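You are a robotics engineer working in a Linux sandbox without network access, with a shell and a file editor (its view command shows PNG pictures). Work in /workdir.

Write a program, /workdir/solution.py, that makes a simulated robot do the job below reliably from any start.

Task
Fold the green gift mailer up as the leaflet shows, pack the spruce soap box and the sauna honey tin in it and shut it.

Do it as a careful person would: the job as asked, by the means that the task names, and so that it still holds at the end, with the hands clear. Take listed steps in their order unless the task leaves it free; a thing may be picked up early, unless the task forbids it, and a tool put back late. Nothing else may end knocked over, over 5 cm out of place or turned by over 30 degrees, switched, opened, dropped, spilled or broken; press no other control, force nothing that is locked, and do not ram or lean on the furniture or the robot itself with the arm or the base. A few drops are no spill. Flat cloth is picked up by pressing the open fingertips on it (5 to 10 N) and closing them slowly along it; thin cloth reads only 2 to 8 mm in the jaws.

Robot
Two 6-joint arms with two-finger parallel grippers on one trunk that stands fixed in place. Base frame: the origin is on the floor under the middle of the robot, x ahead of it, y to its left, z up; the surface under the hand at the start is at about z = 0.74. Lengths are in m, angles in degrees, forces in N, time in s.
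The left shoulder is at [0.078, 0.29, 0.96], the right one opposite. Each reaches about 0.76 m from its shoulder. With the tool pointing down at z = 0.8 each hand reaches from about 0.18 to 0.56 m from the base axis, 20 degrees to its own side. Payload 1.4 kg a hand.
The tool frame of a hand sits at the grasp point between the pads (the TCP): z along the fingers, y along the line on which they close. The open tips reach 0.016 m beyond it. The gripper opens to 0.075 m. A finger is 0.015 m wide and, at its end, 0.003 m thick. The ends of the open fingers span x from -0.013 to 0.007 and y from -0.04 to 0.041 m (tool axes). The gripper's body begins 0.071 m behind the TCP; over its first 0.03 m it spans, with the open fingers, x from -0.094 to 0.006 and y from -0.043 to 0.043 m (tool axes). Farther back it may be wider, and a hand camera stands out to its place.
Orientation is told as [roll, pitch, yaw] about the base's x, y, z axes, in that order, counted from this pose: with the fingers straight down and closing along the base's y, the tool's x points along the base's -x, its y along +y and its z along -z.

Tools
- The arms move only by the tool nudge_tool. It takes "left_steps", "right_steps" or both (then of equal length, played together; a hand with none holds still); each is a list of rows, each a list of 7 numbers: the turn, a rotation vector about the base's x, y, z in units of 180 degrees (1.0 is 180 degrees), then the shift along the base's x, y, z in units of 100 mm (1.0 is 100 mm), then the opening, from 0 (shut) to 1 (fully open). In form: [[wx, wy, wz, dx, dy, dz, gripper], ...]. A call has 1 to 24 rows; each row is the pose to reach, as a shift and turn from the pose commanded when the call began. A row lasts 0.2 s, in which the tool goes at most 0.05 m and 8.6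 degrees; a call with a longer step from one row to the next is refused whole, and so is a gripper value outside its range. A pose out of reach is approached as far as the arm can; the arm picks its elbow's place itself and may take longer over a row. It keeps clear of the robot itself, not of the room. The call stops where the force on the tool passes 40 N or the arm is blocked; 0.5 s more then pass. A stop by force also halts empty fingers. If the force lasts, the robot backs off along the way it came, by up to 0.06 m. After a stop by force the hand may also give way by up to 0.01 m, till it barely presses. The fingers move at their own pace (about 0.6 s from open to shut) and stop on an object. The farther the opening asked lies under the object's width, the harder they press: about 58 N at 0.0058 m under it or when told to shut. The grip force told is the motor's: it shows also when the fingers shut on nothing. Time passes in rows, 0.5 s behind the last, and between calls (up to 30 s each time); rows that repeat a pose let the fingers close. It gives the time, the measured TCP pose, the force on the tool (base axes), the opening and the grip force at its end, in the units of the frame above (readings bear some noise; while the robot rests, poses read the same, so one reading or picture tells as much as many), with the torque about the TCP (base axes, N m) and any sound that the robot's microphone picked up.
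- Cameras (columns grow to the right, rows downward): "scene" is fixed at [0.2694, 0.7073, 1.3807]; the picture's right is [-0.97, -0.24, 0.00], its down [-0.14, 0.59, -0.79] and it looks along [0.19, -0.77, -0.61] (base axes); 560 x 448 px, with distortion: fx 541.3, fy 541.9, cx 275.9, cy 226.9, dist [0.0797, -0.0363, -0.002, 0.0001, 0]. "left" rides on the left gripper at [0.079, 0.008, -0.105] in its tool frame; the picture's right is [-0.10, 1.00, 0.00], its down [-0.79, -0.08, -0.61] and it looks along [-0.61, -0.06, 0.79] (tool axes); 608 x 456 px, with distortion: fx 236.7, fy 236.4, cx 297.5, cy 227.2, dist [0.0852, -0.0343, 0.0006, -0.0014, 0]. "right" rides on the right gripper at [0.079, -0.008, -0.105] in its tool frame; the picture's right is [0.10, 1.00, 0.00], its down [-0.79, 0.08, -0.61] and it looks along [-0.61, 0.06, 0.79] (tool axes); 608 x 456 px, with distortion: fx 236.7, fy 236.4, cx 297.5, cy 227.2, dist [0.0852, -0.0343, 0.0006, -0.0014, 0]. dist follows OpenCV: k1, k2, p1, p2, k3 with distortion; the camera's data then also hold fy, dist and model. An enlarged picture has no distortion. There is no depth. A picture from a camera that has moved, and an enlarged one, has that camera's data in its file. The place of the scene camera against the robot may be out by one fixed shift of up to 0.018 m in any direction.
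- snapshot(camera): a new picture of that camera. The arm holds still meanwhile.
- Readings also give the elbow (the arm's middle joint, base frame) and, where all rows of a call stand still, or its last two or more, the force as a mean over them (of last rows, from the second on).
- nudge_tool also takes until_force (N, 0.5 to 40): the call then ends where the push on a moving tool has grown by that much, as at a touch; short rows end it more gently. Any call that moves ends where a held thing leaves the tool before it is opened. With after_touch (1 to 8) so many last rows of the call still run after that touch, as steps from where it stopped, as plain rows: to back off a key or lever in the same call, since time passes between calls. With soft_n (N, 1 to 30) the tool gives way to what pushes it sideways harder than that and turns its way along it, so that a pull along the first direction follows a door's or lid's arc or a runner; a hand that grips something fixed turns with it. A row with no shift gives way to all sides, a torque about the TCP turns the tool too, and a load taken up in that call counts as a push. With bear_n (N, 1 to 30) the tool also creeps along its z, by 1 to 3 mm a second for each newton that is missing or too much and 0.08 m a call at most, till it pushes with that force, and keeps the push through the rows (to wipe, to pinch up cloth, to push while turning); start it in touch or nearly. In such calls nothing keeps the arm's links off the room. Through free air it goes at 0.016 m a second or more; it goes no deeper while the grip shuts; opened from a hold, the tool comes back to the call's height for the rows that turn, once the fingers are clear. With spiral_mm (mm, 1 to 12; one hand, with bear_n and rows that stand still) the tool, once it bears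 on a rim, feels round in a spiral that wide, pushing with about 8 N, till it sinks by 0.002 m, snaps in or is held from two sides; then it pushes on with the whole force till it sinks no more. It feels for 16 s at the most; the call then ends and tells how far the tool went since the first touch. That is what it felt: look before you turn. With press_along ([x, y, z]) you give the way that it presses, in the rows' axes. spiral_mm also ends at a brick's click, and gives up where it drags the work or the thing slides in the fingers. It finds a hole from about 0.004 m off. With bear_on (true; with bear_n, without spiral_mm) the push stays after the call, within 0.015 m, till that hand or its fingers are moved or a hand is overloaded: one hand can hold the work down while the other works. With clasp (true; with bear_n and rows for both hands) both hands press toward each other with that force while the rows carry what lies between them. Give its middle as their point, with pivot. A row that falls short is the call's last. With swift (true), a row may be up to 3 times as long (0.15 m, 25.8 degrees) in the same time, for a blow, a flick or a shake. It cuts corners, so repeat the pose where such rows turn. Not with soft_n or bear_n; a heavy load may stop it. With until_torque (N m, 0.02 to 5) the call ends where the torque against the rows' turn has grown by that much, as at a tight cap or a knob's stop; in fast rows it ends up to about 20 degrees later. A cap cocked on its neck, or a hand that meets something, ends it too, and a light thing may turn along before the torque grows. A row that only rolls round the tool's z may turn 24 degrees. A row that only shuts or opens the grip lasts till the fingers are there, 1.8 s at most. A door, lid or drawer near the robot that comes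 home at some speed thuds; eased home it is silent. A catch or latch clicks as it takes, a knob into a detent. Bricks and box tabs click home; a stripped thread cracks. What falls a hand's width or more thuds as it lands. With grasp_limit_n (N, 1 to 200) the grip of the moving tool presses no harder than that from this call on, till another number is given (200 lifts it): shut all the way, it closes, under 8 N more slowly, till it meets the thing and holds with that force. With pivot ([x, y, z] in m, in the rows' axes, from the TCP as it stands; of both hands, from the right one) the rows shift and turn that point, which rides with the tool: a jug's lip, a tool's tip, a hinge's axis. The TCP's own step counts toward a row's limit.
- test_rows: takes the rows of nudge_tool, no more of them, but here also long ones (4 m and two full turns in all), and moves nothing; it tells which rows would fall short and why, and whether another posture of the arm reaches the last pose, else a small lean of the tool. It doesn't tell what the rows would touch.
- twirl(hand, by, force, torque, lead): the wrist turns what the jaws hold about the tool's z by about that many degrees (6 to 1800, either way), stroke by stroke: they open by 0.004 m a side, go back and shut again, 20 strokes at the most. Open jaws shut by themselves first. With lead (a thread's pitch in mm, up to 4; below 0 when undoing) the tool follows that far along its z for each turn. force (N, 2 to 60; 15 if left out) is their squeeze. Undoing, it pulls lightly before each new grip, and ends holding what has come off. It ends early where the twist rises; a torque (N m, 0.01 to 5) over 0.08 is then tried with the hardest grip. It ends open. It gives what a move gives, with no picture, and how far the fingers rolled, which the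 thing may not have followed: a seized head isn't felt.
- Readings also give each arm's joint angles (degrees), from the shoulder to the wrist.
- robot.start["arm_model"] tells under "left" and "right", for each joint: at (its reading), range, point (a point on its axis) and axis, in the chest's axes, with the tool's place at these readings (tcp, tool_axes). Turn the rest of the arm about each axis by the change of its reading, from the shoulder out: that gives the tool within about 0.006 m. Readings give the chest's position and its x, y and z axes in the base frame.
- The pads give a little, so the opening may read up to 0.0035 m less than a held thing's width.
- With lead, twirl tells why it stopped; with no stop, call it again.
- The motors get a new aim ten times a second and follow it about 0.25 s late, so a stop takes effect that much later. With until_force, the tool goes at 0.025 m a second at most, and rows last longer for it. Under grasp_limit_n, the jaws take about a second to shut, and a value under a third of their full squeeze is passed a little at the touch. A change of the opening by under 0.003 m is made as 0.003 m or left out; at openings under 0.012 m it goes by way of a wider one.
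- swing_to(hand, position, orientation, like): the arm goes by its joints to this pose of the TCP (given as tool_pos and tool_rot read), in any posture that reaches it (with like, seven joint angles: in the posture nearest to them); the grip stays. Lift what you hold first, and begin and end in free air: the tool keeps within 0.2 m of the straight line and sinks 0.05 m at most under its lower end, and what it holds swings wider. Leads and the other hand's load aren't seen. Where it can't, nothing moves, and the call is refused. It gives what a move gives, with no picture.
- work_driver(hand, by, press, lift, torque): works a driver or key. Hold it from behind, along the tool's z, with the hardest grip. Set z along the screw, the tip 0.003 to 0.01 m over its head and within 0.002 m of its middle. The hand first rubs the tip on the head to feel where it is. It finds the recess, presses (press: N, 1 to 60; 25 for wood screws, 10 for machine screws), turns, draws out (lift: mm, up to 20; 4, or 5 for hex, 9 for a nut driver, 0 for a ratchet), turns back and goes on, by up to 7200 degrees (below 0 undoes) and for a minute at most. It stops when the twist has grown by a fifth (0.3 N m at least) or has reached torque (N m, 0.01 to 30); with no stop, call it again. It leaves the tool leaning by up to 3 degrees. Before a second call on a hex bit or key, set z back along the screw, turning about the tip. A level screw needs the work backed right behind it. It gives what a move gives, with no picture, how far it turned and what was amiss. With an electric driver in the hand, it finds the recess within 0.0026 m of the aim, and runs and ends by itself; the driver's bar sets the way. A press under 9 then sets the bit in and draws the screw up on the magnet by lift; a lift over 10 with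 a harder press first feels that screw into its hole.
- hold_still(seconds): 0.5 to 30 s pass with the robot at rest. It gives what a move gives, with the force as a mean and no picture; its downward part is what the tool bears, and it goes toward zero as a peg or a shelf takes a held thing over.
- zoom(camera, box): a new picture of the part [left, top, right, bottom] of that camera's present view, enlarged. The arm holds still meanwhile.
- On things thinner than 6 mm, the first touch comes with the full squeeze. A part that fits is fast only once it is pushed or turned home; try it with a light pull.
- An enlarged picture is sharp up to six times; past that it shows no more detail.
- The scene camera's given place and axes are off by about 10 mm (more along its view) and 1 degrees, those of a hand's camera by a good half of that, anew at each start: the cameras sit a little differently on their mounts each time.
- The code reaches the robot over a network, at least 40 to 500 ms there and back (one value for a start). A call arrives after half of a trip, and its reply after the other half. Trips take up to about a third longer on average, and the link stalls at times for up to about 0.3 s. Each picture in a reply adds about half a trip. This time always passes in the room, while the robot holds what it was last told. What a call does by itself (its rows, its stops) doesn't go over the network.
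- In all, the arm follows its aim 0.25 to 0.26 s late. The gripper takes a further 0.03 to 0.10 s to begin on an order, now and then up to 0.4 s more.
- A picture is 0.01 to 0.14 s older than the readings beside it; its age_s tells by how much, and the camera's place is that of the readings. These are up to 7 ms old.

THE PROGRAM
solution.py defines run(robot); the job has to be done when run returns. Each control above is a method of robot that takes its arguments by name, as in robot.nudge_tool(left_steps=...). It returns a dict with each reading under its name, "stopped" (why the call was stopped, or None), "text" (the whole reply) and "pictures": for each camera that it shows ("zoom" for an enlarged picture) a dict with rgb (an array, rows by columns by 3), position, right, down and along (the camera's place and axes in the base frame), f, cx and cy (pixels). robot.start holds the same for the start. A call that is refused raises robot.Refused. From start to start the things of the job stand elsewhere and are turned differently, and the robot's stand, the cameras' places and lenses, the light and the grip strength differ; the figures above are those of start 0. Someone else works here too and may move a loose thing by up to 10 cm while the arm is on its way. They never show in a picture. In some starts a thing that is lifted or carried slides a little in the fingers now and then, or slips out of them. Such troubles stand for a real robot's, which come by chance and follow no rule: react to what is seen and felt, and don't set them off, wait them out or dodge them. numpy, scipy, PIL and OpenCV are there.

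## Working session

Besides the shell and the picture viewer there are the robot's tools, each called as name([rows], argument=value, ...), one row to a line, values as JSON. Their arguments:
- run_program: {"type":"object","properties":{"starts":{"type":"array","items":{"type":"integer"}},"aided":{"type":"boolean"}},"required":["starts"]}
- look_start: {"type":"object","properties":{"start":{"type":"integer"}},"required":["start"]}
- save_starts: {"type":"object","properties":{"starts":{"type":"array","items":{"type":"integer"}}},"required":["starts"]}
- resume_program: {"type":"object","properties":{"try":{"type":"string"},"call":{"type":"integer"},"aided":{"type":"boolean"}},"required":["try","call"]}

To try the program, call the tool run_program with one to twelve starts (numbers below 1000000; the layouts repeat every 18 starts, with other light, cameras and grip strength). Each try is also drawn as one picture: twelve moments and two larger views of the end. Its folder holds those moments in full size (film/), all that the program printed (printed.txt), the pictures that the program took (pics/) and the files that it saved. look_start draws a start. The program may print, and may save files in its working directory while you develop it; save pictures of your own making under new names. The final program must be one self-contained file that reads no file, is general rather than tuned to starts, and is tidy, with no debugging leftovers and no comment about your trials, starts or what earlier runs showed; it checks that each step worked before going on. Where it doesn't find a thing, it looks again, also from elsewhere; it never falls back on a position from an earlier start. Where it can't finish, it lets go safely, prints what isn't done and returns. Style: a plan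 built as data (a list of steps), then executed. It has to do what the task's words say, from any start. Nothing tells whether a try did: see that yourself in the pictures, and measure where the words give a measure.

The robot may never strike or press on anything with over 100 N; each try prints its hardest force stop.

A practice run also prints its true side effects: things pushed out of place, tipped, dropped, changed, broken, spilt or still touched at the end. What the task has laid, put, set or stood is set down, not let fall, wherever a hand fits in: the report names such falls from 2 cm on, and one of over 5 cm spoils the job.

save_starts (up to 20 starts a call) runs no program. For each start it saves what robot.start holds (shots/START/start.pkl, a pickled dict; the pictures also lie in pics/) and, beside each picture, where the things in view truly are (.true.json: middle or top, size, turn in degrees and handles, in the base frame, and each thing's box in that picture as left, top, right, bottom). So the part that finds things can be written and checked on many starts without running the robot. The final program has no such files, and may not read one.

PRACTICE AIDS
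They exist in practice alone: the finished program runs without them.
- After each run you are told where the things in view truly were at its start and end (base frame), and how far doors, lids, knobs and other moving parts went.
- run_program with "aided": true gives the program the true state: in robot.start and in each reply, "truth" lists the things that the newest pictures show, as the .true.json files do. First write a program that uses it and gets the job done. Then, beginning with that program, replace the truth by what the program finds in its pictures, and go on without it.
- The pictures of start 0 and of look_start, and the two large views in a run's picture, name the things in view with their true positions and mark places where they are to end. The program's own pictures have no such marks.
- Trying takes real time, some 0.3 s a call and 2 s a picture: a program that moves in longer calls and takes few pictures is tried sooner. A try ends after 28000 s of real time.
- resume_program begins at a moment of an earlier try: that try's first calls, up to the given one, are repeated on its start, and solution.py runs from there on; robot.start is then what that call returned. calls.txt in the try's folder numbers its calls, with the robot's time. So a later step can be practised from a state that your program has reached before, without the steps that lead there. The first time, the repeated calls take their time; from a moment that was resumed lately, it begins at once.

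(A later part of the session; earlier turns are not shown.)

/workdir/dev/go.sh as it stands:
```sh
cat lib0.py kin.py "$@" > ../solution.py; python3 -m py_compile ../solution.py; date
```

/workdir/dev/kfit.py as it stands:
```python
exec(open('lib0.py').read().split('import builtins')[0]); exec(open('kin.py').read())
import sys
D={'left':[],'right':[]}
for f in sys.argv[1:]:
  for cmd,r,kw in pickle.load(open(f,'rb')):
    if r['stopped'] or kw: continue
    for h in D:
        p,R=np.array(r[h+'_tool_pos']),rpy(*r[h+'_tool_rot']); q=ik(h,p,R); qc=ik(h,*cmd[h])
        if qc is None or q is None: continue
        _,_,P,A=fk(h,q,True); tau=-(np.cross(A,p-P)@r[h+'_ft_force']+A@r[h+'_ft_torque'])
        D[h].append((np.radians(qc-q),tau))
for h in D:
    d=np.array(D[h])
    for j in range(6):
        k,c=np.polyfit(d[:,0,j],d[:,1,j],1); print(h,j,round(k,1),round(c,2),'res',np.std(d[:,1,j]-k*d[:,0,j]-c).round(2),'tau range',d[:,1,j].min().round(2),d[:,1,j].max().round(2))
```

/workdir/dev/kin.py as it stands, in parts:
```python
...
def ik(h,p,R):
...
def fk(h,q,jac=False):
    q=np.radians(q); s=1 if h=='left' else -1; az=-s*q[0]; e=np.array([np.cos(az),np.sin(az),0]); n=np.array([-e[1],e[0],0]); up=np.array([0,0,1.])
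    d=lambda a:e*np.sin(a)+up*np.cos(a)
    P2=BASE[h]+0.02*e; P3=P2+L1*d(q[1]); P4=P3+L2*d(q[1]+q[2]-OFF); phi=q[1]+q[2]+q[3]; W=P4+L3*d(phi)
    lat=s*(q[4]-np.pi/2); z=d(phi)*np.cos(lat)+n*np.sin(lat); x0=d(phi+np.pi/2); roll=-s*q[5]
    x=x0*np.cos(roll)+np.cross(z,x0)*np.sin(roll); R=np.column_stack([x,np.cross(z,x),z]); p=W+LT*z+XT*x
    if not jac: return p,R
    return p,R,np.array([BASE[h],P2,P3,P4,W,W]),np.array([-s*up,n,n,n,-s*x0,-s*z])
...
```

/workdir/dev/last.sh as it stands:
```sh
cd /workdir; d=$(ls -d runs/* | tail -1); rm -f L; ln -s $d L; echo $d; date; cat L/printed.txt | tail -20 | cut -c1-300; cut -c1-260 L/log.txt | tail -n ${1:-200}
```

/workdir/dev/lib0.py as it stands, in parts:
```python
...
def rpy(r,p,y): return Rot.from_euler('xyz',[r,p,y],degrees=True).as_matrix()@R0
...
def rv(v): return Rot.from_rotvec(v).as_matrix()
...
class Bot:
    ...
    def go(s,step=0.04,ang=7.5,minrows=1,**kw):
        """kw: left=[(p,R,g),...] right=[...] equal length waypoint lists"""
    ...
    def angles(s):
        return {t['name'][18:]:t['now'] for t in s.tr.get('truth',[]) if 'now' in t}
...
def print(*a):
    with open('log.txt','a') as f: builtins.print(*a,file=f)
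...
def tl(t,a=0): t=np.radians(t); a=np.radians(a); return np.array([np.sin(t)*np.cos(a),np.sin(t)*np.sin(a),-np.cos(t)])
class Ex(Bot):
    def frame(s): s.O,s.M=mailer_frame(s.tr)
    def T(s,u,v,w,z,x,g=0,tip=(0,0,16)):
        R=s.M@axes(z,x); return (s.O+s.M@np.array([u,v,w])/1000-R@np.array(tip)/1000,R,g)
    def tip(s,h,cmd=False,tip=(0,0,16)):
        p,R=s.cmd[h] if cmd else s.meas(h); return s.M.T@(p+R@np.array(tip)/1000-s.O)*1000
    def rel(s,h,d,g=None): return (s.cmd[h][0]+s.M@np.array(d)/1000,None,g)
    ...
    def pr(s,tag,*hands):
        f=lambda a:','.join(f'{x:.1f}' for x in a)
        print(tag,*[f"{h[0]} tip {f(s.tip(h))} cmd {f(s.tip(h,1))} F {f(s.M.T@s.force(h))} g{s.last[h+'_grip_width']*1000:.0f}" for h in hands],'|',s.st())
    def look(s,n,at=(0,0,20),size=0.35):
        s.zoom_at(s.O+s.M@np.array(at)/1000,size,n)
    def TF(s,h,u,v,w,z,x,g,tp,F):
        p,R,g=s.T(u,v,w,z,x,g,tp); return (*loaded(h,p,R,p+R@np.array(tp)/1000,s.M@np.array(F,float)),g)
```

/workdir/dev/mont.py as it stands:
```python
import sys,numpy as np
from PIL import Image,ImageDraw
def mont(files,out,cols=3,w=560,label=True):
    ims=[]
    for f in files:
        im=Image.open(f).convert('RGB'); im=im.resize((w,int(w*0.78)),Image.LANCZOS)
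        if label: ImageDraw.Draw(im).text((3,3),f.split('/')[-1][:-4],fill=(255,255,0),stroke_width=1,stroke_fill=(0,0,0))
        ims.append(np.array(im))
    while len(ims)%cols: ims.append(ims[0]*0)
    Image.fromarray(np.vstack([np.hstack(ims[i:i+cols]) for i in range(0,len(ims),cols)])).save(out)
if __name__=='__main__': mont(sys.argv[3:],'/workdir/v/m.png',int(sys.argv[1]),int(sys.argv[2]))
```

```bash
cd /workdir/dev; sh last.sh; python3 kfit.py ../L/rec.pkl
```

```text
runs/011_start12
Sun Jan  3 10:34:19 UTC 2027
== 0 0 l tip 329.0,300.3,16.1 cmd 330.0,300.0,15.0 F -1.0,-0.4,1.2 g0 r tip 377.6,-382.0,17.9 cmd 380.0,-380.0,15.0 F -0.1,0.5,1.8 g0 | 
d l tip 329.4,300.8,6.7 cmd 330.0,300.0,6.0 F -0.6,-0.6,2.0 g0 | 
d l tip 329.8,300.7,3.9 cmd 330.0,300.0,3.0 F 0.5,-0.7,1.7 g0 | 
d l tip 329.6,301.2,1.1 cmd 330.0,300.0,0.0 F -1.8,-0.4,1.7 g0 | 
d l tip 329.9,300.8,-1.1 cmd 330.0,300.0,-3.0 F -0.7,0.6,4.2 g0 | 
d l tip 329.6,300.0,-1.8 cmd 330.0,300.0,-6.0 F -0.5,0.2,15.5 g0 | 
s l tip 330.0,300.9,-1.8 cmd 335.0,300.0,-6.0 F -1.7,0.7,11.0 g0 | 
s l tip 329.3,300.7,-1.7 cmd 325.0,300.0,-6.0 F 3.0,0.0,15.9 g0 | 
s l tip 329.8,300.9,-1.7 cmd 330.0,300.0,-6.0 F -0.5,-0.2,13.0 g0 | 
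s l tip 329.7,302.9,-1.8 cmd 330.0,308.0,-6.0 F 2.0,-1.6,11.0 g0 | 
s l tip 330.0,298.8,-1.7 cmd 330.0,292.0,-6.0 F 2.9,3.3,14.1 g0 | 
s l tip 329.6,301.4,-1.8 cmd 330.0,300.0,-6.0 F 0.6,-0.3,12.6 g0 | 
d r tip 378.8,-381.5,9.1 cmd 380.0,-380.0,6.0 F -0.2,0.3,0.9 g0 | 
d r tip 378.7,-381.3,4.7 cmd 380.0,-380.0,3.0 F -2.6,0.7,1.3 g0 | 
d r tip 379.6,-381.8,1.8 cmd 380.0,-380.0,0.0 F -1.3,-0.6,1.4 g0 | 
d r tip 380.2,-382.0,-0.4 cmd 380.0,-380.0,-3.0 F 0.7,0.4,0.9 g0 | 
d r tip 379.6,-381.8,-1.7 cmd 380.0,-380.0,-6.0 F -2.6,0.3,10.4 g0 | 
d r tip 379.3,-381.4,-2.2 cmd 380.0,-380.0,-9.0 F -0.6,-0.4,14.9 g0 | 
s r tip 379.8,-381.0,-2.2 cmd 385.0,-380.0,-9.0 F -1.4,-0.5,15.3 g0 | 
s r tip 378.8,-382.8,-2.2 cmd 375.0,-380.0,-9.0 F 3.9,0.5,19.0 g0 | 
s r tip 379.3,-381.7,-2.5 cmd 380.0,-380.0,-9.0 F -0.2,-1.0,17.4 g0 | 
s r tip 379.5,-380.4,-2.5 cmd 380.0,-372.0,-9.0 F 3.2,-2.4,17.0 g0 | 
s r tip 379.0,-384.3,-2.1 cmd 380.0,-388.0,-9.0 F -0.2,1.9,14.9 g0 | 
s r tip 379.4,-381.7,-2.1 cmd 380.0,-380.0,-9.0 F 3.2,-1.6,15.7 g0 | 
== 30 90 l tip 326.6,300.1,16.9 cmd 330.0,300.0,15.0 F -0.9,-1.6,2.2 g0 r tip 376.6,-380.7,16.7 cmd 380.0,-380.0,15.0 F -1.2,-0.4,2.3 g0 | 
d l tip 328.2,300.3,7.4 cmd 330.0,300.0,6.0 F 0.2,0.1,1.5 g0 | 
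d l tip 328.0,301.0,1.7 cmd 330.0,300.0,1.0 F -0.3,-0.2,1.3 g0 | 
d l tip 327.6,300.6,-3.0 cmd 330.0,300.0,-4.0 F -1.1,0.6,4.9 g0 | 
d l tip 328.0,299.3,-4.0 cmd 330.0,300.0,-9.0 F 0.0,3.3,11.8 g0 | 
d l tip 326.1,298.3,-5.4 cmd 330.0,300.0,-14.0 F 1.9,8.7,21.6 g0 | 
s l tip 328.2,298.5,-4.9 cmd 335.0,300.0,-14.0 F -0.3,8.9,18.5 g0 | 
s l tip 325.0,298.1,-5.5 cmd 325.0,300.0,-14.0 F 3.9,9.2,20.5 g0 | 
s l tip 327.7,298.4,-5.0 cmd 330.0,300.0,-14.0 F 0.1,10.2,19.9 g0 | 
s l tip 327.5,300.4,-4.9 cmd 330.0,308.0,-14.0 F 0.6,1.8,12.5 g0 | 
s l tip 325.5,296.8,-5.5 cmd 330.0,292.0,-14.0 F 3.3,15.8,24.5 g0 | 
s l tip 327.4,298.8,-5.1 cmd 330.0,300.0,-14.0 F 0.9,8.9,19.7 g0 | 
d r tip 376.8,-381.0,6.4 cmd 380.0,-380.0,6.0 F -3.2,1.7,1.1 g0 | 
d r tip 377.2,-381.2,2.0 cmd 380.0,-380.0,1.0 F -2.3,1.9,2.2 g0 | 
d r tip 377.6,-380.5,0.8 cmd 380.0,-380.0,-4.0 F -3.0,-0.5,6.3 g0 | 
d r tip 377.6,-380.4,-0.3 cmd 380.0,-380.0,-9.0 F -0.6,-3.3,14.6 g0 | 
s r tip 378.6,-380.0,-0.3 cmd 385.0,-380.0,-9.0 F -2.7,-4.1,11.2 g0 | 
s r tip 377.0,-379.9,-0.2 cmd 375.0,-380.0,-9.0 F 4.2,-7.1,14.7 g0 | 
s r tip 377.8,-379.9,-0.3 cmd 380.0,-380.0,-9.0 F -1.9,-4.0,13.2 g0 | 
s r tip 376.2,-378.2,-1.1 cmd 380.0,-372.0,-9.0 F 2.0,-11.5,17.2 g0 | 
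s r tip 377.5,-381.6,-0.1 cmd 380.0,-388.0,-9.0 F -1.8,0.1,10.4 g0 | 
s r tip 377.9,-379.8,-0.4 cmd 380.0,-380.0,-9.0 F 2.9,-9.1,14.0 g0 | 
   margin left -9.42810415689668 15 16 [ 19.9203  41.9292 182.1765 -97.4281 106.2062 -78.2576]
   ! left  row 15 (row 15: joint 3 at its end (1 is at the shoulder); short by 0.002 m and 7.0 degrees)
   margin left -28.8258973517666 2 3 [  19.9203   66.1525  177.3509 -116.8259  106.2062  -78.2576]
   margin right -5.1849592727602385 2 3 [-12.0131  49.5825 169.2008 -93.185   80.1835 -96.9588]
   ! left  row 1 (row 1: joint 3 at its end (1 is at the shoulder); short by 0.009 m and 5.0 degrees)
== 55 0 l tip 330.5,300.4,44.8 cmd 330.5,300.4,44.8 F -0.4,0.8,1.8 g0 r tip 376.3,-381.0,32.9 cmd 376.3,-381.0,32.9 F 1.0,1.0,2.1 g0 | 
   margin left -31.389952301323376 2 3 [  19.9203   70.3071  175.7605 -119.39    106.2062  -78.2576]
   ! left  row 1 (row 1: joint 3 at its end (1 is at the shoulder); short by 0.013 m and 4.0 degrees)
d l tip 331.3,300.3,43.5 cmd 331.3,300.3,43.5 F -1.6,-0.3,1.9 g0 | 
   margin left -32.5377059597388 1 2 [  19.9203   72.3753  174.84   -120.5377  106.2062  -78.2576]
   ! left  row 1 (row 1: joint 3 at its end (1 is at the shoulder); short by 0.021 m and 7.0 degrees)
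d l tip 332.2,299.8,42.0 cmd 332.2,299.8,42.0 F -0.8,0.1,2.8 g0 | 
   margin left -33.518726909815854 1 2 [  19.9203   74.299   173.8973 -121.5187  106.2062  -78.2576]
   ! left  row 1 (row 1: joint 3 at its end (1 is at the shoulder); short by 0.023 m and 7.0 degrees)
d l tip 332.8,299.6,40.6 cmd 332.8,299.6,40.6 F -0.2,1.2,2.0 g0 | 
   margin left -34.35352120722639 1 2 [  19.9203   76.0959  172.9352 -122.3535  106.2062  -78.2576]
   ! left  row 1 (row 1: joint 3 at its end (1 is at the shoulder); short by 0.024 m and 6.0 degrees)
d l tip 333.8,299.4,38.5 cmd 333.8,299.4,38.5 F 0.1,0.7,3.1 g0 | 
   margin left -35.05976652461975 1 2 [  19.9203   77.7816  171.9558 -123.0598  106.2062  -78.2576]
   ! left  row 1 (row 1: joint 3 at its end (1 is at the shoulder); short by 0.024 m and 6.0 degrees)
d l tip 334.2,299.3,36.2 cmd 334.2,299.3,36.2 F 0.7,-0.3,2.7 g0 | 
   margin left -35.65268208333886 1 2 [  19.9203   79.3693  170.961  -123.6527  106.2062  -78.2576]
   ! left  row 1 (row 1: joint 3 at its end (1 is at the shoulder); short by 0.025 m and 6.0 degrees)
d l tip 335.4,298.3,32.5 cmd 335.4,298.3,32.5 F 0.8,0.8,3.3 g0 | 
   margin left -36.14537117931087 1 2 [  19.9203   80.8707  169.9523 -124.1454  106.2062  -78.2576]
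   ! left  row 1 (row 1: joint 3, 4 at its end (1 is at the shoulder); short by 0.009 m and 2.0 degrees)
   stopped: stopped in row 2 (left hand): the force on the tool passed its limit at 67 N (the readings are from after the 
d l tip 340.1,303.4,13.5 cmd 340.1,303.4,13.5 F 1.3,0.6,-2.6 g0 | 
   margin left -36.54912676883309 1 2 [  19.9203   82.2957  168.9311 -124.5491  106.2062  -78.2576]
   ! left  row 1 (row 1: joint 3 at its end (1 is at the shoulder); short by 0.022 m and 4.0 degrees)
d l tip 330.3,301.0,13.6 cmd 330.3,301.0,13.6 F -1.7,1.2,-3.7 g0 | 
   margin left -36.87369793227491 1 2 [  19.9203   83.6529  167.8984 -124.8737  106.2062  -78.2576]
   ! left  row 1 (row 1: joint 3 at its end (1 is at the shoulder); short by 0.025 m and 5.0 degrees)
d l tip 330.3,301.0,13.6 cmd 330.3,301.0,13.6 F -2.4,1.7,-3.3 g0 | 
   margin left -37.12751889501608 1 2 [  19.9203   84.9499  166.8552 -125.1275  106.2062  -78.2576]
   ! left  row 1 (row 1: joint 3, 4 at its end (1 is at the shoulder); short by 0.02 m and 4.0 degrees)
d l tip 332.2,302.9,12.7 cmd 332.2,302.9,12.7 F -13.0,-5.1,16.4 g0 | 
   margin left -0.9773158322750106 0 2 [ 19.6933  45.702  175.4861 -88.9773 107.7938 -71.9042]
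s l tip 338.0,303.5,13.0 cmd 337.2,302.9,12.7 F -12.4,-4.7,10.9 g0 | 
   margin left -4.3899186926352485 1 2 [ 20.7242  47.9668 176.8618 -92.3899 108.5561 -71.1736]
s l tip 334.9,302.2,12.5 cmd 327.2,302.9,12.7 F 1.3,1.1,5.8 g0 | 
   margin left -3.2156007900033217 0 2 [ 20.3693  47.1667 176.4078 -91.2156 108.294  -71.4258]
s l tip 337.9,303.1,13.0 cmd 332.2,302.9,12.7 F -7.9,0.1,5.7 g0 | 
   margin left -4.692803931420428 1 2 [ 17.0049  47.8741 176.4871 -92.6928 105.7939 -73.7809]
s l tip 338.9,306.7,13.2 cmd 332.2,310.9,12.7 F -7.1,-6.3,12.2 g0 | 
   margin left -2.0786853813166886 0 2 [ 20.0258  46.4126 175.9492 -90.0787 108.04   -71.6692]
s l tip 338.0,297.6,12.7 cmd 332.2,294.9,12.7 F -0.6,3.8,-0.8 g0 | 
   margin left -2.0786853813166886 1 2 [ 20.0258  46.4126 175.9492 -90.0787 108.04   -71.6692]
s l tip 338.3,300.9,12.8 cmd 332.2,302.9,12.7 F -3.4,-4.2,8.4 g0 | 
   margin right -8.173914580630253 1 2 [-12.0131  53.7    168.0723 -96.1739  80.1835 -96.9588]
   ! right row 2 (row 2: joint 4 at its end (1 is at the shoulder); short by 0.011 m and 3.0 degrees)
d r tip 380.3,-381.7,19.6 cmd 380.3,-381.7,19.6 F 1.4,1.0,2.8 g0 | 
   margin right -9.666855727833095 1 2 [-12.0131  55.8682 167.397  -97.6669  80.1835 -96.9588]
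   ! right row 1 (row 1: joint 4 at its end (1 is at the shoulder); short by 0.008 m and 1.0 degrees)
d r tip 383.1,-382.4,20.0 cmd 383.1,-382.4,20.0 F 1.0,-0.6,3.6 g0 | 
   margin right -11.046274580339755 1 2 [-12.0131  57.9545 166.69   -99.0463  80.1835 -96.9588]
   ! right row 1 (row 1: joint 4 at its end (1 is at the shoulder); short by 0.01 m and 1.0 degrees)
d r tip 384.2,-383.0,18.4 cmd 384.2,-383.0,18.4 F 0.4,1.8,0.8 g0 | 
   margin right -12.317483470270119 1 2 [ -12.0131   59.9622  165.9536 -100.3175   80.1835  -96.9588]
   ! right row 1 (row 1: joint 4 at its end (1 is at the shoulder); short by 0.012 m and 1.0 degrees)
d r tip 384.6,-382.2,16.1 cmd 384.6,-382.2,16.1 F -0.9,0.8,-2.7 g0 | 
   margin right -13.485964757718435 1 2 [ -12.0131   61.8945  165.1898 -101.486    80.1835  -96.9588]
   ! right row 1 (row 1: joint 4 at its end (1 is at the shoulder); short by 0.014 m and 1.0 degrees)
d r tip 386.1,-382.7,16.5 cmd 386.1,-382.7,16.5 F -0.3,0.3,1.9 g0 | 
   margin right -14.557244019437064 1 2 [ -12.0131   63.7553  164.4002 -102.5572   80.1835  -96.9588]
   ! right row 1 (row 1: joint 4 at its end (1 is at the shoulder); short by 0.015 m and 1.0 degrees)
d r tip 384.8,-381.7,10.9 cmd 384.8,-381.7,10.9 F -1.0,-0.1,-2.4 g0 | 
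   margin right -15.536791180268295 1 2 [ -12.0131   65.5484  163.5867 -103.5368   80.1835  -96.9588]
   ! right row 1 (row 1: joint 4 at its end (1 is at the shoulder); short by 0.016 m and 1.0 degrees)
d r tip 386.5,-383.3,11.1 cmd 386.5,-383.3,11.1 F 1.6,1.1,3.9 g0 | 
   margin right -16.429945918034974 1 2 [ -12.0131   67.2774  162.7509 -104.4299   80.1835  -96.9588]
   ! right row 1 (row 1: joint 4 at its end (1 is at the shoulder); short by 0.019 m and 1.0 degrees)
d r tip 387.2,-383.0,9.3 cmd 387.2,-383.0,9.3 F -1.1,1.1,0.2 g0 | 
   margin right -17.24186352961756 1 2 [ -12.0131   68.9462  161.894  -105.2419   80.1835  -96.9588]
   ! right row 1 (row 1: joint 4 at its end (1 is at the shoulder); short by 0.021 m and 1.0 degrees)
d r tip 387.4,-382.9,8.0 cmd 387.4,-382.9,8.0 F -0.2,-0.9,5.4 g0 | 
   margin right -17.977477606382834 1 2 [ -12.0131   70.5583  161.0175 -105.9775   80.1835  -96.9588]
   ! right row 1 (row 1: joint 4 at its end (1 is at the shoulder); short by 0.022 m and 1.0 degrees)
d r tip 388.7,-383.5,7.9 cmd 388.7,-383.5,7.9 F -3.3,1.4,2.9 g0 | 
s r tip 393.6,-384.4,8.2 cmd 393.7,-383.5,7.9 F -4.9,2.3,0.1 g0 | 
   margin right -2.2117476145196378 1 2 [-12.6828  49.4698 167.4119 -90.2117  79.7979 -96.8946]
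s r tip 384.0,-384.5,7.1 cmd 383.7,-383.5,7.9 F 0.5,0.2,2.5 g0 | 
   margin right -1.3036115583483507 0 2 [-12.5113  49.0252 166.9301 -89.3036  79.9355 -96.7906]
s r tip 387.6,-384.1,8.6 cmd 388.7,-383.5,7.9 F -4.6,0.6,1.9 g0 | 
   margin right -1.3645204423230552 1 2 [ -9.9131  49.0104 166.7602 -89.3645  82.0235 -95.2248]
s r tip 389.5,-375.3,8.2 cmd 388.7,-375.5,7.9 F -1.9,-1.5,-1.4 g0 | 
   margin right -0.4150609935515064 0 2 [-12.3443  48.6044 166.4448 -88.4151  80.0695 -96.6894]
s r tip 389.1,-391.4,8.8 cmd 388.7,-391.5,7.9 F -1.8,2.2,-2.2 g0 | 
   margin right -0.4150609935515064 1 2 [-12.3443  48.6044 166.4448 -88.4151  80.0695 -96.6894]
s r tip 388.5,-382.9,7.1 cmd 388.7,-383.5,7.9 F 1.2,-2.1,3.7 g0 | 
   margin left -9.42810415689668 1 2 [ 19.9203  41.9292 182.1765 -97.4281 106.2062 -78.2576]
   ! left  row 1 (row 1: joint 3, 4 at its end (1 is at the shoulder); short by 0.012 m and 2.0 degrees)
left 0 43.7 0.1 res 1.13 tau range -1.61 4.27
left 1 -2.5 2.65 res 1.93 tau range -1.23 7.52
left 2 7.3 0.7 res 1.62 tau range -3.52 5.0
left 3 -0.2 -0.11 res 0.68 tau range -0.95 1.21
left 4 6.5 -0.01 res 0.22 tau range -0.62 0.76
left 5 -0.1 -0.0 res 0.13 tau range -0.27 0.24
right 0 40.3 0.02 res 0.59 tau range -0.6 3.56
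right 1 -1.7 1.21 res 1.92 tau range -1.11 6.75
right 2 15.1 0.53 res 1.22 tau range -1.91 4.38
right 3 -1.2 -0.17 res 0.51 tau range -1.35 1.02
right 4 2.3 0.0 res 0.15 tau range -0.48 0.52
right 5 0.3 -0.01 res 0.08 tau range -0.26 0.2
```

```bash
cd /workdir/dev; cat > t.py <<'E'
exec(open('lib0.py').read().split('import builtins')[0]); exec(open('kin.py').read())
rec=pickle.load(open('../L/rec.pkl','rb'))[:48]
for h in ('left','right'):
    D=[]
    for cmd,r,kw in rec:
        p,R=np.array(r[h+'_tool_pos']),rpy(*r[h+'_tool_rot']); q=ik(h,p,R); qc=ik(h,*cmd[h])
        _,_,P,A=fk(h,q,True); tau=-(np.cross(A,p-P)@r[h+'_ft_force']+A@r[h+'_ft_torque'])
        D.append((np.radians(qc-q),tau))
    d=np.array(D)
    for j in range(6):
        k,c=np.polyfit(d[:,0,j],d[:,1,j],1); print(h,j,round(k,1),round(c,2),'res',np.std(d[:,1,j]-k*d[:,0,j]-c).round(2),'tau range',d[:,1,j].min().round(2),d[:,1,j].max().round(2))
    if h=='right':
        for x in d[[0,1,13,14,15,16,17,18,19,20,21,22,23,24,38,39,40,41,42,43,44,45,46]]: print(np.round(np.degrees(x[0]),2),np.round(x[1],2))
E
python3 t.py
```

```text
left 0 275.8 0.01 res 0.39 tau range -0.44 4.27
left 1 368.8 -0.43 res 0.94 tau range -0.33 7.52
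left 2 168.1 0.95 res 1.01 tau range -0.93 5.0
left 3 8.6 -0.3 res 0.24 tau range -0.95 0.11
left 4 14.6 0.09 res 0.14 tau range -0.62 0.76
left 5 9.2 -0.04 res 0.04 tau range -0.27 0.16
right 0 240.4 -0.58 res 0.46 tau range -0.6 3.56
right 1 429.7 -2.13 res 1.15 tau range -0.56 6.75
right 2 208.1 0.87 res 0.84 tau range -1.25 4.38
right 3 13.5 -0.21 res 0.39 tau range -1.35 0.25
right 4 14.1 0.05 res 0.13 tau range -0.48 0.52
right 5 6.6 -0.06 res 0.05 tau range -0.26 0.12
[-0.01  0.53 -0.31 -1.2  -0.23  0.69] [ 0.21 -0.41 -1.19 -0.84 -0.14  0.05]
[ 0.18  0.44 -0.03 -0.75 -0.29  0.68] [-0.18  0.49  0.16 -0.16  0.    0.01]
[ 0.08  0.55 -0.11 -0.49 -0.22  0.68] [-0.11  0.18 -0.02 -0.15  0.01  0.02]
[ 0.02  0.21  0.05 -0.51 -0.26  0.72] [-0.05 -0.19 -0.96 -0.76 -0.02  0.01]
[ 0.1   0.24  0.08 -0.37 -0.22  0.7 ] [ 0.29  0.19 -0.28 -0.35 -0.18  0.04]
[ 0.12  0.33  0.17 -0.46 -0.19  0.72] [-0.23  0.41  0.38  0.11  0.04  0.02]
[ 0.1   0.61  0.15 -0.81 -0.22  0.7 ] [ 0.12  2.78  0.52 -0.97 -0.12 -0.01]
[ 0.03  0.96  0.24 -1.34 -0.24  0.73] [ 0.15  4.63  2.04 -0.64 -0.2   0.05]
[ 0.07  0.84  0.19 -2.17 -0.37  0.76] [ 0.23  4.58  1.72 -0.93 -0.23  0.06]
[ 0.06  0.75  0.8  -1.04 -0.4   0.46] [-0.52  6.75  4.38  0.23  0.02  0.03]
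[-0.    0.93  0.2  -1.23 -0.43  0.6 ] [ 0.3   5.52  2.62 -0.61 -0.34  0.09]
[ 0.31  0.74  0.5  -1.26 -1.75  1.32] [ 0.52  6.1   4.01  0.24 -0.48  0.12]
[-0.09  1.    0.17 -1.54  0.74 -0.69] [-0.6   4.62  1.99 -0.68  0.2  -0.08]
[ 0.25  0.81  0.53 -1.65  0.03  0.55] [ 0.25  5.66  3.74  0.22 -0.24  0.07]
[ 0.19  0.32 -0.43  0.04 -0.49 -0.26] [ 0.07  0.48  0.18 -0.16 -0.02 -0.07]
[ 0.16  0.2  -0.34 -0.23 -0.52 -0.31] [-0.22 -0.4  -1.25 -0.9  -0.02 -0.13]
[ 0.17  0.27 -0.29 -0.28 -0.48 -0.28] [-0.39  0.03 -0.91 -0.89  0.13 -0.17]
[ 0.12  0.62 -0.01 -1.07 -0.33 -0.3 ] [ 0.4   1.47 -0.24 -1.08 -0.04 -0.09]
[ 0.29  0.99  0.16 -1.8   0.03 -0.24] [ 1.13  4.7   1.86 -1.13  0.29 -0.2 ]
[ 0.47  0.76  0.16 -2.6  -0.01  0.07] [ 1.61  3.37  0.94 -1.16 -0.1  -0.09]
[ 0.31  0.84  0.56 -1.44  0.78 -0.58] [1.85 6.   4.18 0.22 0.22 0.02]
[ 0.37  0.98  0.08 -1.72  0.36 -0.28] [ 1.5   4.1   1.41 -1.17  0.07 -0.15]
[ 0.71  0.82  0.62 -2.27 -0.96  0.67] [ 3.56  6.73  4.36 -0.05 -0.42  0.06]
```

```bash
cd /workdir/dev; sed -i 's/^KP=.*/KP=np.array([280,300,250,35,13,8.])/' kin.py
cat > e2.py <<'E'
def run(robot):
    b=Ex(robot); b.frame(); T=b.T; TF=b.TF
    zl=tl(30,-45); xl=[-1,1,0]
    g=0.6; tp=(0,-g*37.5,16); X=[-1,0,0]
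    b.go(left=T(80,40,60,zl,xl),right=T(80,-140,60,tl(10,90),X,g,tp))
    b.go(left=T(80,40,12,zl,xl),minrows=4); b.go(left=TF('left',80,40,9,zl,xl,0,(0,0,16),(0,0,-22)),minrows=3); b.pr('hold','left'); b.look('p0',(80,-80,0))
    b.tip=lambda h,cmd=False: Ex.tip(b,h,cmd,tp if h=='right' else (0,0,16))
    for t,F in ((10,6),(25,6),(10,12)):
        print(t,F); z=tl(t,90)
        b.go(right=T(80,-139,12,z,X,g,tp),minrows=3)
        b.go(right=T(80,-139,-7,z,X,g,tp),minrows=4); b.pr('touch','right')
        w=b.tip('right')[2]
        b.go(right=T(80,-130,w-1,z,X,g,tp),minrows=3); b.pr('slide','right')
        v=b.tip('right')[1]
        b.go(right=TF('right',80,v,w,z,X,g,tp,(0,F,-2)),minrows=4); b.pr('push','right'); b.look(f's{t}_{F}',(80,-120,0),0.12)
        for k in (4,8,14,22): b.go(right=TF('right',80,v+50-np.sqrt(2500-k*k),w+k,z,X,g,tp,(0,F*(1-k/30),2)),minrows=1); b.pr('up','right')
        b.look(f'u{t}_{F}',(80,-120,0),0.12); b.pr('seen')
        if b.angles().get('right back ear',0)>8: break
        b.go(right=b.rel('right',(0,-40,0)),minrows=2)
    else: return
    g=1;tp=(0,-g*37.5,16)
    for k,(v,w) in enumerate(((-105,22),(-87,25),(-70,25),(-55,18))):
        b.go(right=T(80,v,w,z,X,g,tp),minrows=4); b.pr('fold','right'); b.look(f'f{k}',(80,-80,0),0.25)
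        b.go(right=T(80,-120,w,z,X,g,tp),minrows=3); b.pr('rel','right'); b.look(f'r{k}',(80,-80,0),0.25)
    b.last=b.tr=robot.hold_still(seconds=15); b.pr('late')
E
sh go.sh e2.py
```

```text
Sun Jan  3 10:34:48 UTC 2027
```

run_program(starts=[13], aided=true)

```text
start 13: the program ran to its end; ended at 64 s after 53 calls; force stops 0; side effects: gift box back is still touched; picture: runs/012_start13/film.png
truly, at the start (base frame, m): green gift mailer middle [0.351, -0.133, 0.741], turned -106.0 degrees; spruce soap box middle [0.27, 0.183, 0.753], turned -91.0 degrees; green gift mailer inside top [0.355, -0.134, 0.743], turned -106.0 degrees; sauna honey tin middle [0.363, 0.175, 0.753], turned -101.0 degrees; green gift mailer front wall middle [0.27, -0.11, 0.741], turned to 0.0 degrees (shut 90.0, open 0.0); green gift mailer left front ear middle [0.3, -0.006, 0.741], turned to -0.0 degrees (shut 90.0, open 0.0); green gift mailer left outer wall middle [0.383, -0.018, 0.741], turned to -0.0 degrees (shut 90.0, open 0.0); green gift mailer back wall middle [0.432, -0.156, 0.741], turned to -0.0 degrees (shut 90.0, open 0.0); green gift mailer right front ear middle [0.241, -0.215, 0.741], turned to -0.0 degrees (shut 90.0, open 0.0); green gift mailer right outer wall middle [0.318, -0.247, 0.741], turned to -0.0 degrees (shut 90.0, open 0.0); green gift mailer left wall top middle [0.392, 0.014, 0.741], turned to 0.0 degrees (shut 90.0, open 0.0); green gift mailer left back ear middle [0.46, -0.051, 0.741], turned to 0.0 degrees (shut 90.0, open 0.0); small order tray middle [0.315, 0.179, 0.745], turned -95.0 degrees; green gift mailer right wall top middle [0.309, -0.28, 0.741], turned to 0.0 degrees (shut 90.0, open 0.0);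 green gift mailer right back ear middle [0.401, -0.26, 0.741], turned to 0.0 degrees (shut 90.0, open 0.0); green gift mailer left inner wall middle [0.401, 0.046, 0.741], turned to 0.0 degrees (shut 90.0, open 0.0)
truly, at the end (base frame, m): green gift mailer middle [0.351, -0.133, 0.742], turned -106.0 degrees; spruce soap box middle [0.27, 0.183, 0.753], turned -91.0 degrees; green gift mailer inside top [0.355, -0.134, 0.743], turned -106.0 degrees; sauna honey tin middle [0.363, 0.175, 0.753], turned -101.0 degrees; green gift mailer right back ear middle [0.401, -0.26, 0.744], turned to 5.6 degrees (shut 90.0, open 0.0); green gift mailer left back ear middle [0.461, -0.051, 0.742], turned to 0.0 degrees (shut 90.0, open 0.0); green gift mailer back wall middle [0.433, -0.156, 0.741], turned to 0.0 degrees (shut 90.0, open 0.0); green gift mailer right outer wall middle [0.319, -0.248, 0.742], turned to -0.0 degrees (shut 90.0, open 0.0); green gift mailer left outer wall middle [0.384, -0.019, 0.742], turned to 0.0 degrees (shut 90.0, open 0.0); green gift mailer right lid wing middle [0.485, -0.275, 0.742], turned to 0.0 degrees (shut 90.0, open 0.0); green gift mailer right wall top middle [0.309, -0.28, 0.742], turned to -0.0 degrees (shut 90.0, open 0.0); green gift mailer left lid wing middle [0.54, -0.084, 0.742], turned to 0.0 degrees (shut 90.0, open 0.0); green gift mailer lid middle [0.512, -0.179, 0.741], turned to 0.0 degrees (shut 90.0, open 0.0); green gift mailer left wall top middle [0.393, 0.014, 0.742], turned to -0.0 degrees (shut 90.0, open 0.0); green gift mailer right inner wall middle [0.3, -0.312, 0.742], turned to -0.0 degrees (shut 90.0, open 0.0); green gift mailer left inner wall middle [0.402, 0.046, 0.742], turned to -0.0 degrees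 (shut 90.0, open 0.0)
truly, parts that move: green gift mailer front wall turns from 90 (shut) to 0 (open) degrees: 0 at the start, 0 to 0 on the way, 0 at the end; green gift mailer left front ear turns from 90 (shut) to 0 (open) degrees: -0 at the start, -0 to -0 on the way, -0 at the end; green gift mailer left outer wall turns from 90 (shut) to 0 (open) degrees: -0 at the start, -0 to -0 on the way, 0 at the end; green gift mailer back wall turns from 90 (shut) to 0 (open) degrees: -0 at the start, -0 to -0 on the way, 0 at the end; green gift mailer right front ear turns from 90 (shut) to 0 (open) degrees: -0 at the start, -0 to -0 on the way, -0 at the end; green gift mailer right outer wall turns from 90 (shut) to 0 (open) degrees: -0 at the start, -0 to -0 on the way, -0 at the end; green gift mailer left wall top turns from 90 (shut) to 0 (open) degrees: 0 at the start, 0 to 0 on the way, -0 at the end; green gift mailer left back ear turns from 90 (shut) to 0 (open) degrees: 0 at the start, 0 to 0 on the way, 0 at the end
```

```bash
cd /workdir/dev; sh last.sh
```

```text
runs/012_start13
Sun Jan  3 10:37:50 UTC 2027
hold l tip 72.6,44.2,2.3 cmd 53.5,59.7,-24.5 F -3.0,2.8,27.2 g0 |  M[0 0 2] y-106 t0
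10 6
touch r tip 77.8,-139.8,-2.1 cmd 80.0,-139.0,-7.0 F 0.5,-1.5,11.0 g45 |  M[0 0 2] y-106 t0
slide r tip 77.9,-138.4,-1.5 cmd 80.0,-130.0,-3.1 F -3.0,-4.1,5.1 g45 |  M[0 0 2] y-106 t0
push r tip 78.7,-132.2,-0.9 cmd 78.6,-120.5,-0.1 F 3.6,-1.8,1.0 g45 |  M[0 0 2] y-106 t0
up r tip 78.9,-131.7,1.5 cmd 79.1,-121.4,5.4 F 2.6,-1.5,-2.4 g45 | rbe=2 M[0 0 2] y-106 t0
up r tip 78.9,-132.1,6.0 cmd 79.3,-123.4,9.0 F 3.1,-0.6,-2.6 g45 | rbe=8 M[0 0 2] y-106 t0
up r tip 79.7,-128.8,11.5 cmd 79.5,-125.7,14.4 F -0.2,-0.5,-2.1 g45 |  M[0 0 2] y-106 t0
up r tip 81.2,-126.2,19.9 cmd 79.9,-127.6,21.6 F 0.5,0.4,-2.8 g45 |  M[0 0 2] y-106 t0
seen |  M[0 0 2] y-106 t0
25 6
touch r tip 77.8,-139.2,-1.7 cmd 80.0,-139.0,-7.0 F 0.4,-2.7,10.7 g45 |  M[0 0 2] y-106 t0
slide r tip 77.9,-137.4,-1.0 cmd 80.0,-130.0,-2.7 F -1.2,-6.5,10.0 g45 |  M[0 0 2] y-106 t0
push r tip 78.1,-131.9,0.2 cmd 78.4,-122.5,2.9 F -3.3,-2.2,1.8 g45 |  M[0 0 2] y-106 t0
up r tip 78.4,-131.7,2.5 cmd 78.8,-120.9,9.3 F 0.0,-3.0,-2.1 g45 | rbe=2 M[0 0 2] y-106 t0
up r tip 79.2,-125.4,8.5 cmd 79.0,-122.6,12.4 F 0.9,-1.1,-1.6 g45 | rbe=1 M[0 0 2] y-106 t0
up r tip 80.1,-125.0,14.9 cmd 79.3,-124.6,17.1 F 1.0,-0.1,-2.9 g45 | rbe=1 M[0 0 2] y-106 t0
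up r tip 81.0,-124.8,22.3 cmd 79.7,-125.9,23.5 F -0.1,0.6,-1.5 g45 | rbe=1 M[0 0 2] y-106 t0
seen | rbe=1 M[0 0 2] y-106 t0
10 12
touch r tip 78.2,-137.6,-2.2 cmd 80.0,-139.0,-7.0 F -0.5,0.3,9.3 g45 | rbe=1 M[0 0 2] y-106 t0
slide r tip 78.2,-135.3,-1.5 cmd 80.0,-130.0,-3.2 F -0.5,-3.8,5.2 g45 | rbe=1 M[0 0 2] y-106 t0
push r tip 78.1,-129.8,-0.7 cmd 77.0,-99.1,4.2 F -1.8,-9.8,-0.1 g46 | rbe=1 M[0 0 2] y-106 t0
up r tip 78.6,-129.9,1.3 cmd 77.8,-102.3,9.0 F 0.6,-7.4,-2.9 g46 | rbe=3 M[0 0 2] y-106 t0
up r tip 78.5,-129.8,7.4 cmd 78.2,-106.7,11.8 F 3.6,-5.6,-0.5 g46 | rbe=10 M[0 0 2] y-106 t0
up r tip 78.7,-129.7,11.0 cmd 78.8,-112.7,16.1 F 0.9,-4.2,-2.0 g45 | rbe=14 M[0 0 2] y-106 t0
up r tip 78.5,-128.5,18.4 cmd 79.5,-119.5,22.3 F 0.5,-2.8,-3.1 g45 | rbe=23 M[0 0 2] y-106 t0
seen | rbe=24 M[0 0 2] y-106 t0
fold r tip 81.1,-103.2,21.8 cmd 80.0,-105.0,22.0 F -3.3,-1.8,0.9 g75 | rbe=6 M[0 0 2] y-106 t0
rel r tip 79.6,-116.9,20.5 cmd 80.0,-120.0,22.0 F 4.0,1.6,-1.8 g75 | rbe=6 M[0 0 2] y-106 t0
fold r tip 81.7,-85.3,26.4 cmd 80.0,-87.0,25.0 F -3.2,-1.1,1.5 g75 | rbe=6 M[0 0 2] y-106 t0
rel r tip 76.4,-119.3,24.6 cmd 80.0,-120.0,25.0 F 3.8,2.0,-1.2 g75 | rbe=6 M[0 0 2] y-106 t0
fold r tip 79.8,-74.5,26.2 cmd 80.0,-70.0,25.0 F -3.7,-5.4,2.6 g75 | rbe=6 M[0 0 2] y-106 t0
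rel r tip 77.1,-121.6,24.0 cmd 80.0,-120.0,25.0 F 3.9,1.0,-1.8 g75 | rbe=6 M[0 0 2] y-106 t0
fold r tip 82.3,-70.4,24.9 cmd 80.0,-55.0,18.0 F -0.6,-18.3,14.6 g74 | rbe=6 M[0 0 2] y-106 t0
rel r tip 76.9,-122.4,16.1 cmd 80.0,-120.0,18.0 F 2.2,0.7,-1.5 g75 | rbe=6 M[0 0 2] y-106 t0
late | rbe=6 M[0 0 2] y-106 t0
```

```bash
cd /workdir/dev; cat > e2.py <<'E'
def run(robot):
    b=Ex(robot); b.O=np.array([0.351,-0.133,0.74]); b.M=rv([0,0,np.radians(-16)]); T=b.T; TF=b.TF
    X=[-1,0,0]; z=tl(20,90)
    b.go(right=T(80,-142,15,z,X,0),minrows=4); b.look('p0',(80,-80,0),0.25)
    b.go(right=T(80,-142,-1,z,X,0),minrows=3); b.pr('low','right')
    b.go(right=T(80,-125,0,z,X,0),minrows=3); b.pr('in','right')
    z=tl(35,90)
    for k,(v,w) in enumerate(((-110,15),(-90,25),(-70,25),(-55,20),(-50,12),(-45,5))):
        b.go(right=[T(80,-115,18,z,X,0),T(80,(v-115)/2,28 if k>1 else 20,z,X,0),T(80,v,w,z,X,0)],minrows=2); b.pr('fold','right'); b.look(f'f{k}',(80,-80,0),0.25)
        b.go(right=[T(80,(v-115)/2,25,z,X,0),T(80,-135,8,z,X,0)],minrows=2); b.pr('rel','right')
    b.look(f'r{k}',(80,-80,0),0.25)
    for k in range(2): b.last=b.tr=robot.hold_still(seconds=15); b.pr('late')
E
sh go.sh e2.py
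```

```text
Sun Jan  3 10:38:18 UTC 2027
```

resume_program(try="012_start13", call=51, aided=true)

```text
start 13: the program ran to its end; ended at 105 s after 26 calls; force stops 0; side effects: gift box back is still touched; picture: runs/013_start13/film.png
truly, at the start (base frame, m): green gift mailer middle [0.351, -0.133, 0.741], turned -106.0 degrees; spruce soap box middle [0.27, 0.183, 0.753], turned -91.0 degrees; green gift mailer inside top [0.355, -0.134, 0.743], turned -106.0 degrees; sauna honey tin middle [0.363, 0.175, 0.753], turned -101.0 degrees; green gift mailer front wall middle [0.27, -0.11, 0.741], turned to 0.0 degrees (shut 90.0, open 0.0); green gift mailer left front ear middle [0.3, -0.006, 0.741], turned to -0.0 degrees (shut 90.0, open 0.0); green gift mailer left outer wall middle [0.383, -0.018, 0.741], turned to -0.0 degrees (shut 90.0, open 0.0); green gift mailer back wall middle [0.432, -0.156, 0.741], turned to -0.0 degrees (shut 90.0, open 0.0); green gift mailer right front ear middle [0.241, -0.215, 0.741], turned to -0.0 degrees (shut 90.0, open 0.0); green gift mailer right outer wall middle [0.318, -0.247, 0.741], turned to -0.0 degrees (shut 90.0, open 0.0); green gift mailer left wall top middle [0.392, 0.014, 0.741], turned to 0.0 degrees (shut 90.0, open 0.0); green gift mailer left back ear middle [0.46, -0.051, 0.741], turned to 0.0 degrees (shut 90.0, open 0.0); small order tray middle [0.315, 0.179, 0.745], turned -95.0 degrees; green gift mailer right wall top middle [0.309, -0.28, 0.741], turned to 0.0 degrees (shut 90.0, open 0.0); green gift mailer right back ear middle [0.401, -0.26, 0.741], turned to 0.0 degrees (shut 90.0, open 0.0); green gift mailer left inner wall middle [0.401, 0.046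, 0.741], turned to 0.0 degrees (shut 90.0, open 0.0)
truly, at the end (base frame, m): green gift mailer middle [0.352, -0.133, 0.742], turned -106.0 degrees; spruce soap box middle [0.27, 0.183, 0.753], turned -91.0 degrees; green gift mailer inside top [0.356, -0.134, 0.743], turned -106.0 degrees; sauna honey tin middle [0.363, 0.175, 0.753], turned -101.0 degrees; green gift mailer right back ear middle [0.402, -0.261, 0.744], turned to 6.9 degrees (shut 90.0, open 0.0); green gift mailer left back ear middle [0.462, -0.052, 0.742], turned to 0.0 degrees (shut 90.0, open 0.0); green gift mailer back wall middle [0.433, -0.157, 0.741], turned to 0.0 degrees (shut 90.0, open 0.0); green gift mailer right wall top middle [0.31, -0.28, 0.742], turned to -0.0 degrees (shut 90.0, open 0.0); green gift mailer right outer wall middle [0.319, -0.248, 0.742], turned to -0.0 degrees (shut 90.0, open 0.0); green gift mailer right inner wall middle [0.3, -0.312, 0.742], turned to -0.0 degrees (shut 90.0, open 0.0); green gift mailer left outer wall middle [0.385, -0.019, 0.742], turned to 0.0 degrees (shut 90.0, open 0.0); green gift mailer right lid wing middle [0.486, -0.275, 0.742], turned to 0.0 degrees (shut 90.0, open 0.0); green gift mailer left lid wing middle [0.54, -0.084, 0.742], turned to 0.0 degrees (shut 90.0, open 0.0); green gift mailer lid middle [0.513, -0.18, 0.741], turned to 0.0 degrees (shut 90.0, open 0.0); green gift mailer left wall top middle [0.394, 0.014, 0.742], turned to -0.0 degrees (shut 90.0, open 0.0); green gift mailer left inner wall middle [0.403, 0.046, 0.742], turned to -0.0 degrees (shut 90.0, open 0.0)
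truly, parts that move: green gift mailer front wall turns from 90 (shut) to 0 (open) degrees: 0 at the start, 0 to 0 on the way, 0 at the end; green gift mailer left front ear turns from 90 (shut) to 0 (open) degrees: -0 at the start, -0 to -0 on the way, -0 at the end; green gift mailer left outer wall turns from 90 (shut) to 0 (open) degrees: -0 at the start, -0 to -0 on the way, 0 at the end; green gift mailer back wall turns from 90 (shut) to 0 (open) degrees: -0 at the start, -0 to -0 on the way, 0 at the end; green gift mailer right front ear turns from 90 (shut) to 0 (open) degrees: -0 at the start, -0 to -0 on the way, -0 at the end; green gift mailer right outer wall turns from 90 (shut) to 0 (open) degrees: -0 at the start, -0 to -0 on the way, -0 at the end; green gift mailer left wall top turns from 90 (shut) to 0 (open) degrees: 0 at the start, 0 to 0 on the way, -0 at the end; green gift mailer left back ear turns from 90 (shut) to 0 (open) degrees: 0 at the start, 0 to 0 on the way, 0 at the end
```

```bash
cd /workdir/dev; sh last.sh; python3 mont.py 4 360 $(ls -tr ../L/*.png | grep -v film)
```

```text
runs/013_start13
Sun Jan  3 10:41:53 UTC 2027
low r tip 81.3,-140.8,2.6 cmd 80.0,-142.0,-1.0 F -0.3,-0.6,1.5 g0 | rbe=6 M[0 0 2] y-106 t0
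in r tip 81.2,-133.6,-0.1 cmd 80.0,-125.0,0.0 F -2.5,-5.5,2.3 g0 | rbe=3 M[0 0 2] y-106 t0
fold r tip 81.5,-130.3,8.6 cmd 80.0,-110.0,15.0 F -1.0,-12.9,4.0 g0 | rbe=13 M[0 0 2] y-106 t0
rel r tip 82.0,-134.3,10.0 cmd 80.0,-135.0,8.0 F -3.1,0.8,2.2 g0 | rbe=7 M[0 0 2] y-106 t0
fold r tip 80.6,-89.8,26.6 cmd 80.0,-90.0,25.0 F 2.7,-0.5,-1.8 g0 | rbe=7 M[0 0 2] y-106 t0
rel r tip 83.5,-133.7,11.1 cmd 80.0,-135.0,8.0 F -2.6,0.3,0.8 g0 | rbe=7 M[0 0 2] y-106 t0
fold r tip 80.7,-66.8,28.1 cmd 80.0,-70.0,25.0 F 2.2,0.3,-0.5 g0 | rbe=7 M[0 0 2] y-106 t0
rel r tip 84.7,-132.0,11.0 cmd 80.0,-135.0,8.0 F -2.3,0.9,1.6 g0 | rbe=7 M[0 0 2] y-106 t0
fold r tip 80.4,-51.6,24.7 cmd 80.0,-55.0,20.0 F -1.2,-0.6,1.9 g0 | rbe=7 M[0 0 2] y-106 t0
rel r tip 86.6,-133.3,10.6 cmd 80.0,-135.0,8.0 F -2.9,-0.4,1.4 g0 | rbe=7 M[0 0 2] y-106 t0
fold r tip 78.6,-48.2,16.7 cmd 80.0,-50.0,12.0 F -0.5,-1.0,2.1 g0 | rbe=7 M[0 0 2] y-106 t0
rel r tip 85.0,-132.4,9.7 cmd 80.0,-135.0,8.0 F -2.4,0.5,0.6 g0 | rbe=7 M[0 0 2] y-106 t0
fold r tip 77.8,-42.2,9.9 cmd 80.0,-45.0,5.0 F -3.4,-0.6,1.7 g0 | rbe=7 M[0 0 2] y-106 t0
rel r tip 85.0,-133.6,10.2 cmd 80.0,-135.0,8.0 F -2.6,-0.2,1.8 g0 | rbe=7 M[0 0 2] y-106 t0
late | rbe=7 M[1 0 2] y-106 t0
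late | rbe=7 M[1 0 2] y-106 t0
```

View /workdir/v/m.png

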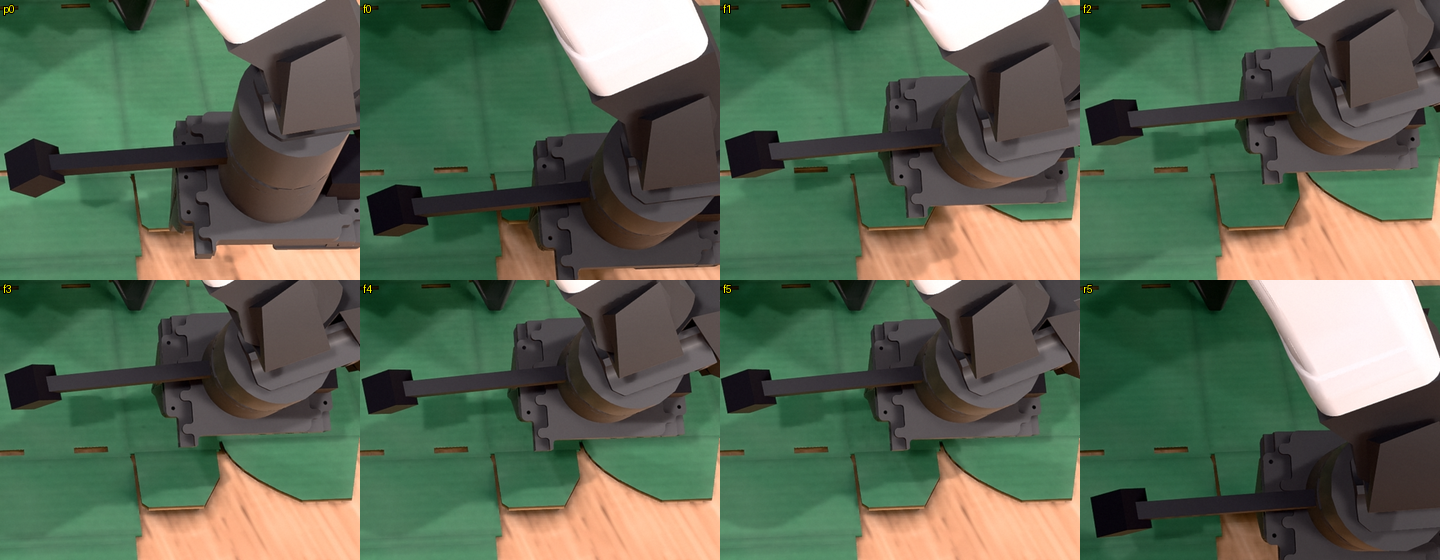

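```bash
cd /workdir/dev; cat > e2.py <<'E'
def run(robot):
    b=Ex(robot); b.O=np.array([0.351,-0.133,0.74]); b.M=rv([0,0,np.radians(-16)]); T=b.T; TF=b.TF
    g=0.7; tp=(0,-g*37.5,16); X=[-1,0,0]; z=tl(10,90)
    b.tip=lambda h,cmd=False: Ex.tip(b,h,cmd,tp)
    b.go(right=T(80,-140,15,z,X,g,tp),minrows=4); b.look('p0',(80,-80,0),0.25)
    b.go(right=T(80,-140,-2,z,X,g,tp),minrows=3); b.pr('low','right')
    b.go(right=TF('right',80,-132,0,z,X,g,tp,(0,8,0)),minrows=3); b.pr('in','right')
    for a in (15,30,45,60,75):
        c,s=np.cos(np.radians(a)),np.sin(np.radians(a))
        b.go(right=TF('right',80,-82-49*c,-1+49*s-a/15,tl(10+a/4,90),X,g,tp,(0,8*c,-4*s)),minrows=2); b.pr('arc','right')
    b.go(right=T(80,-140,50,tl(25,90),X,g,tp),minrows=3); b.pr('rel','right')
    if b.angles()['right back ear']<20: return
    tp=(0,0,16); z=tl(45,90)
    b.go(right=T(80,-145,30,z,X,0),minrows=3); b.go(right=T(80,-140,5,z,X,0),minrows=3)
    for k,(v,w) in enumerate(((-90,25),(-70,25),(-55,20),(-50,12),(-45,3))):
        b.go(right=[T(80,-122,8,z,X,0),T(80,-112,20,z,X,0),T(80,(v-100)/2,28,z,X,0),T(80,v,w,z,X,0)],minrows=1); b.pr('fold','right')
        b.go(right=[T(80,(v-115)/2,25,z,X,0),T(80,-125,8,z,X,0)],minrows=2); b.pr('rel','right')
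    b.look(f'r{k}',(80,-80,0),0.25)
    for k in range(2): b.last=b.tr=robot.hold_still(seconds=5); b.pr('late')
E
sh go.sh e2.py
```

```text
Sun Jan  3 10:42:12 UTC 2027
```

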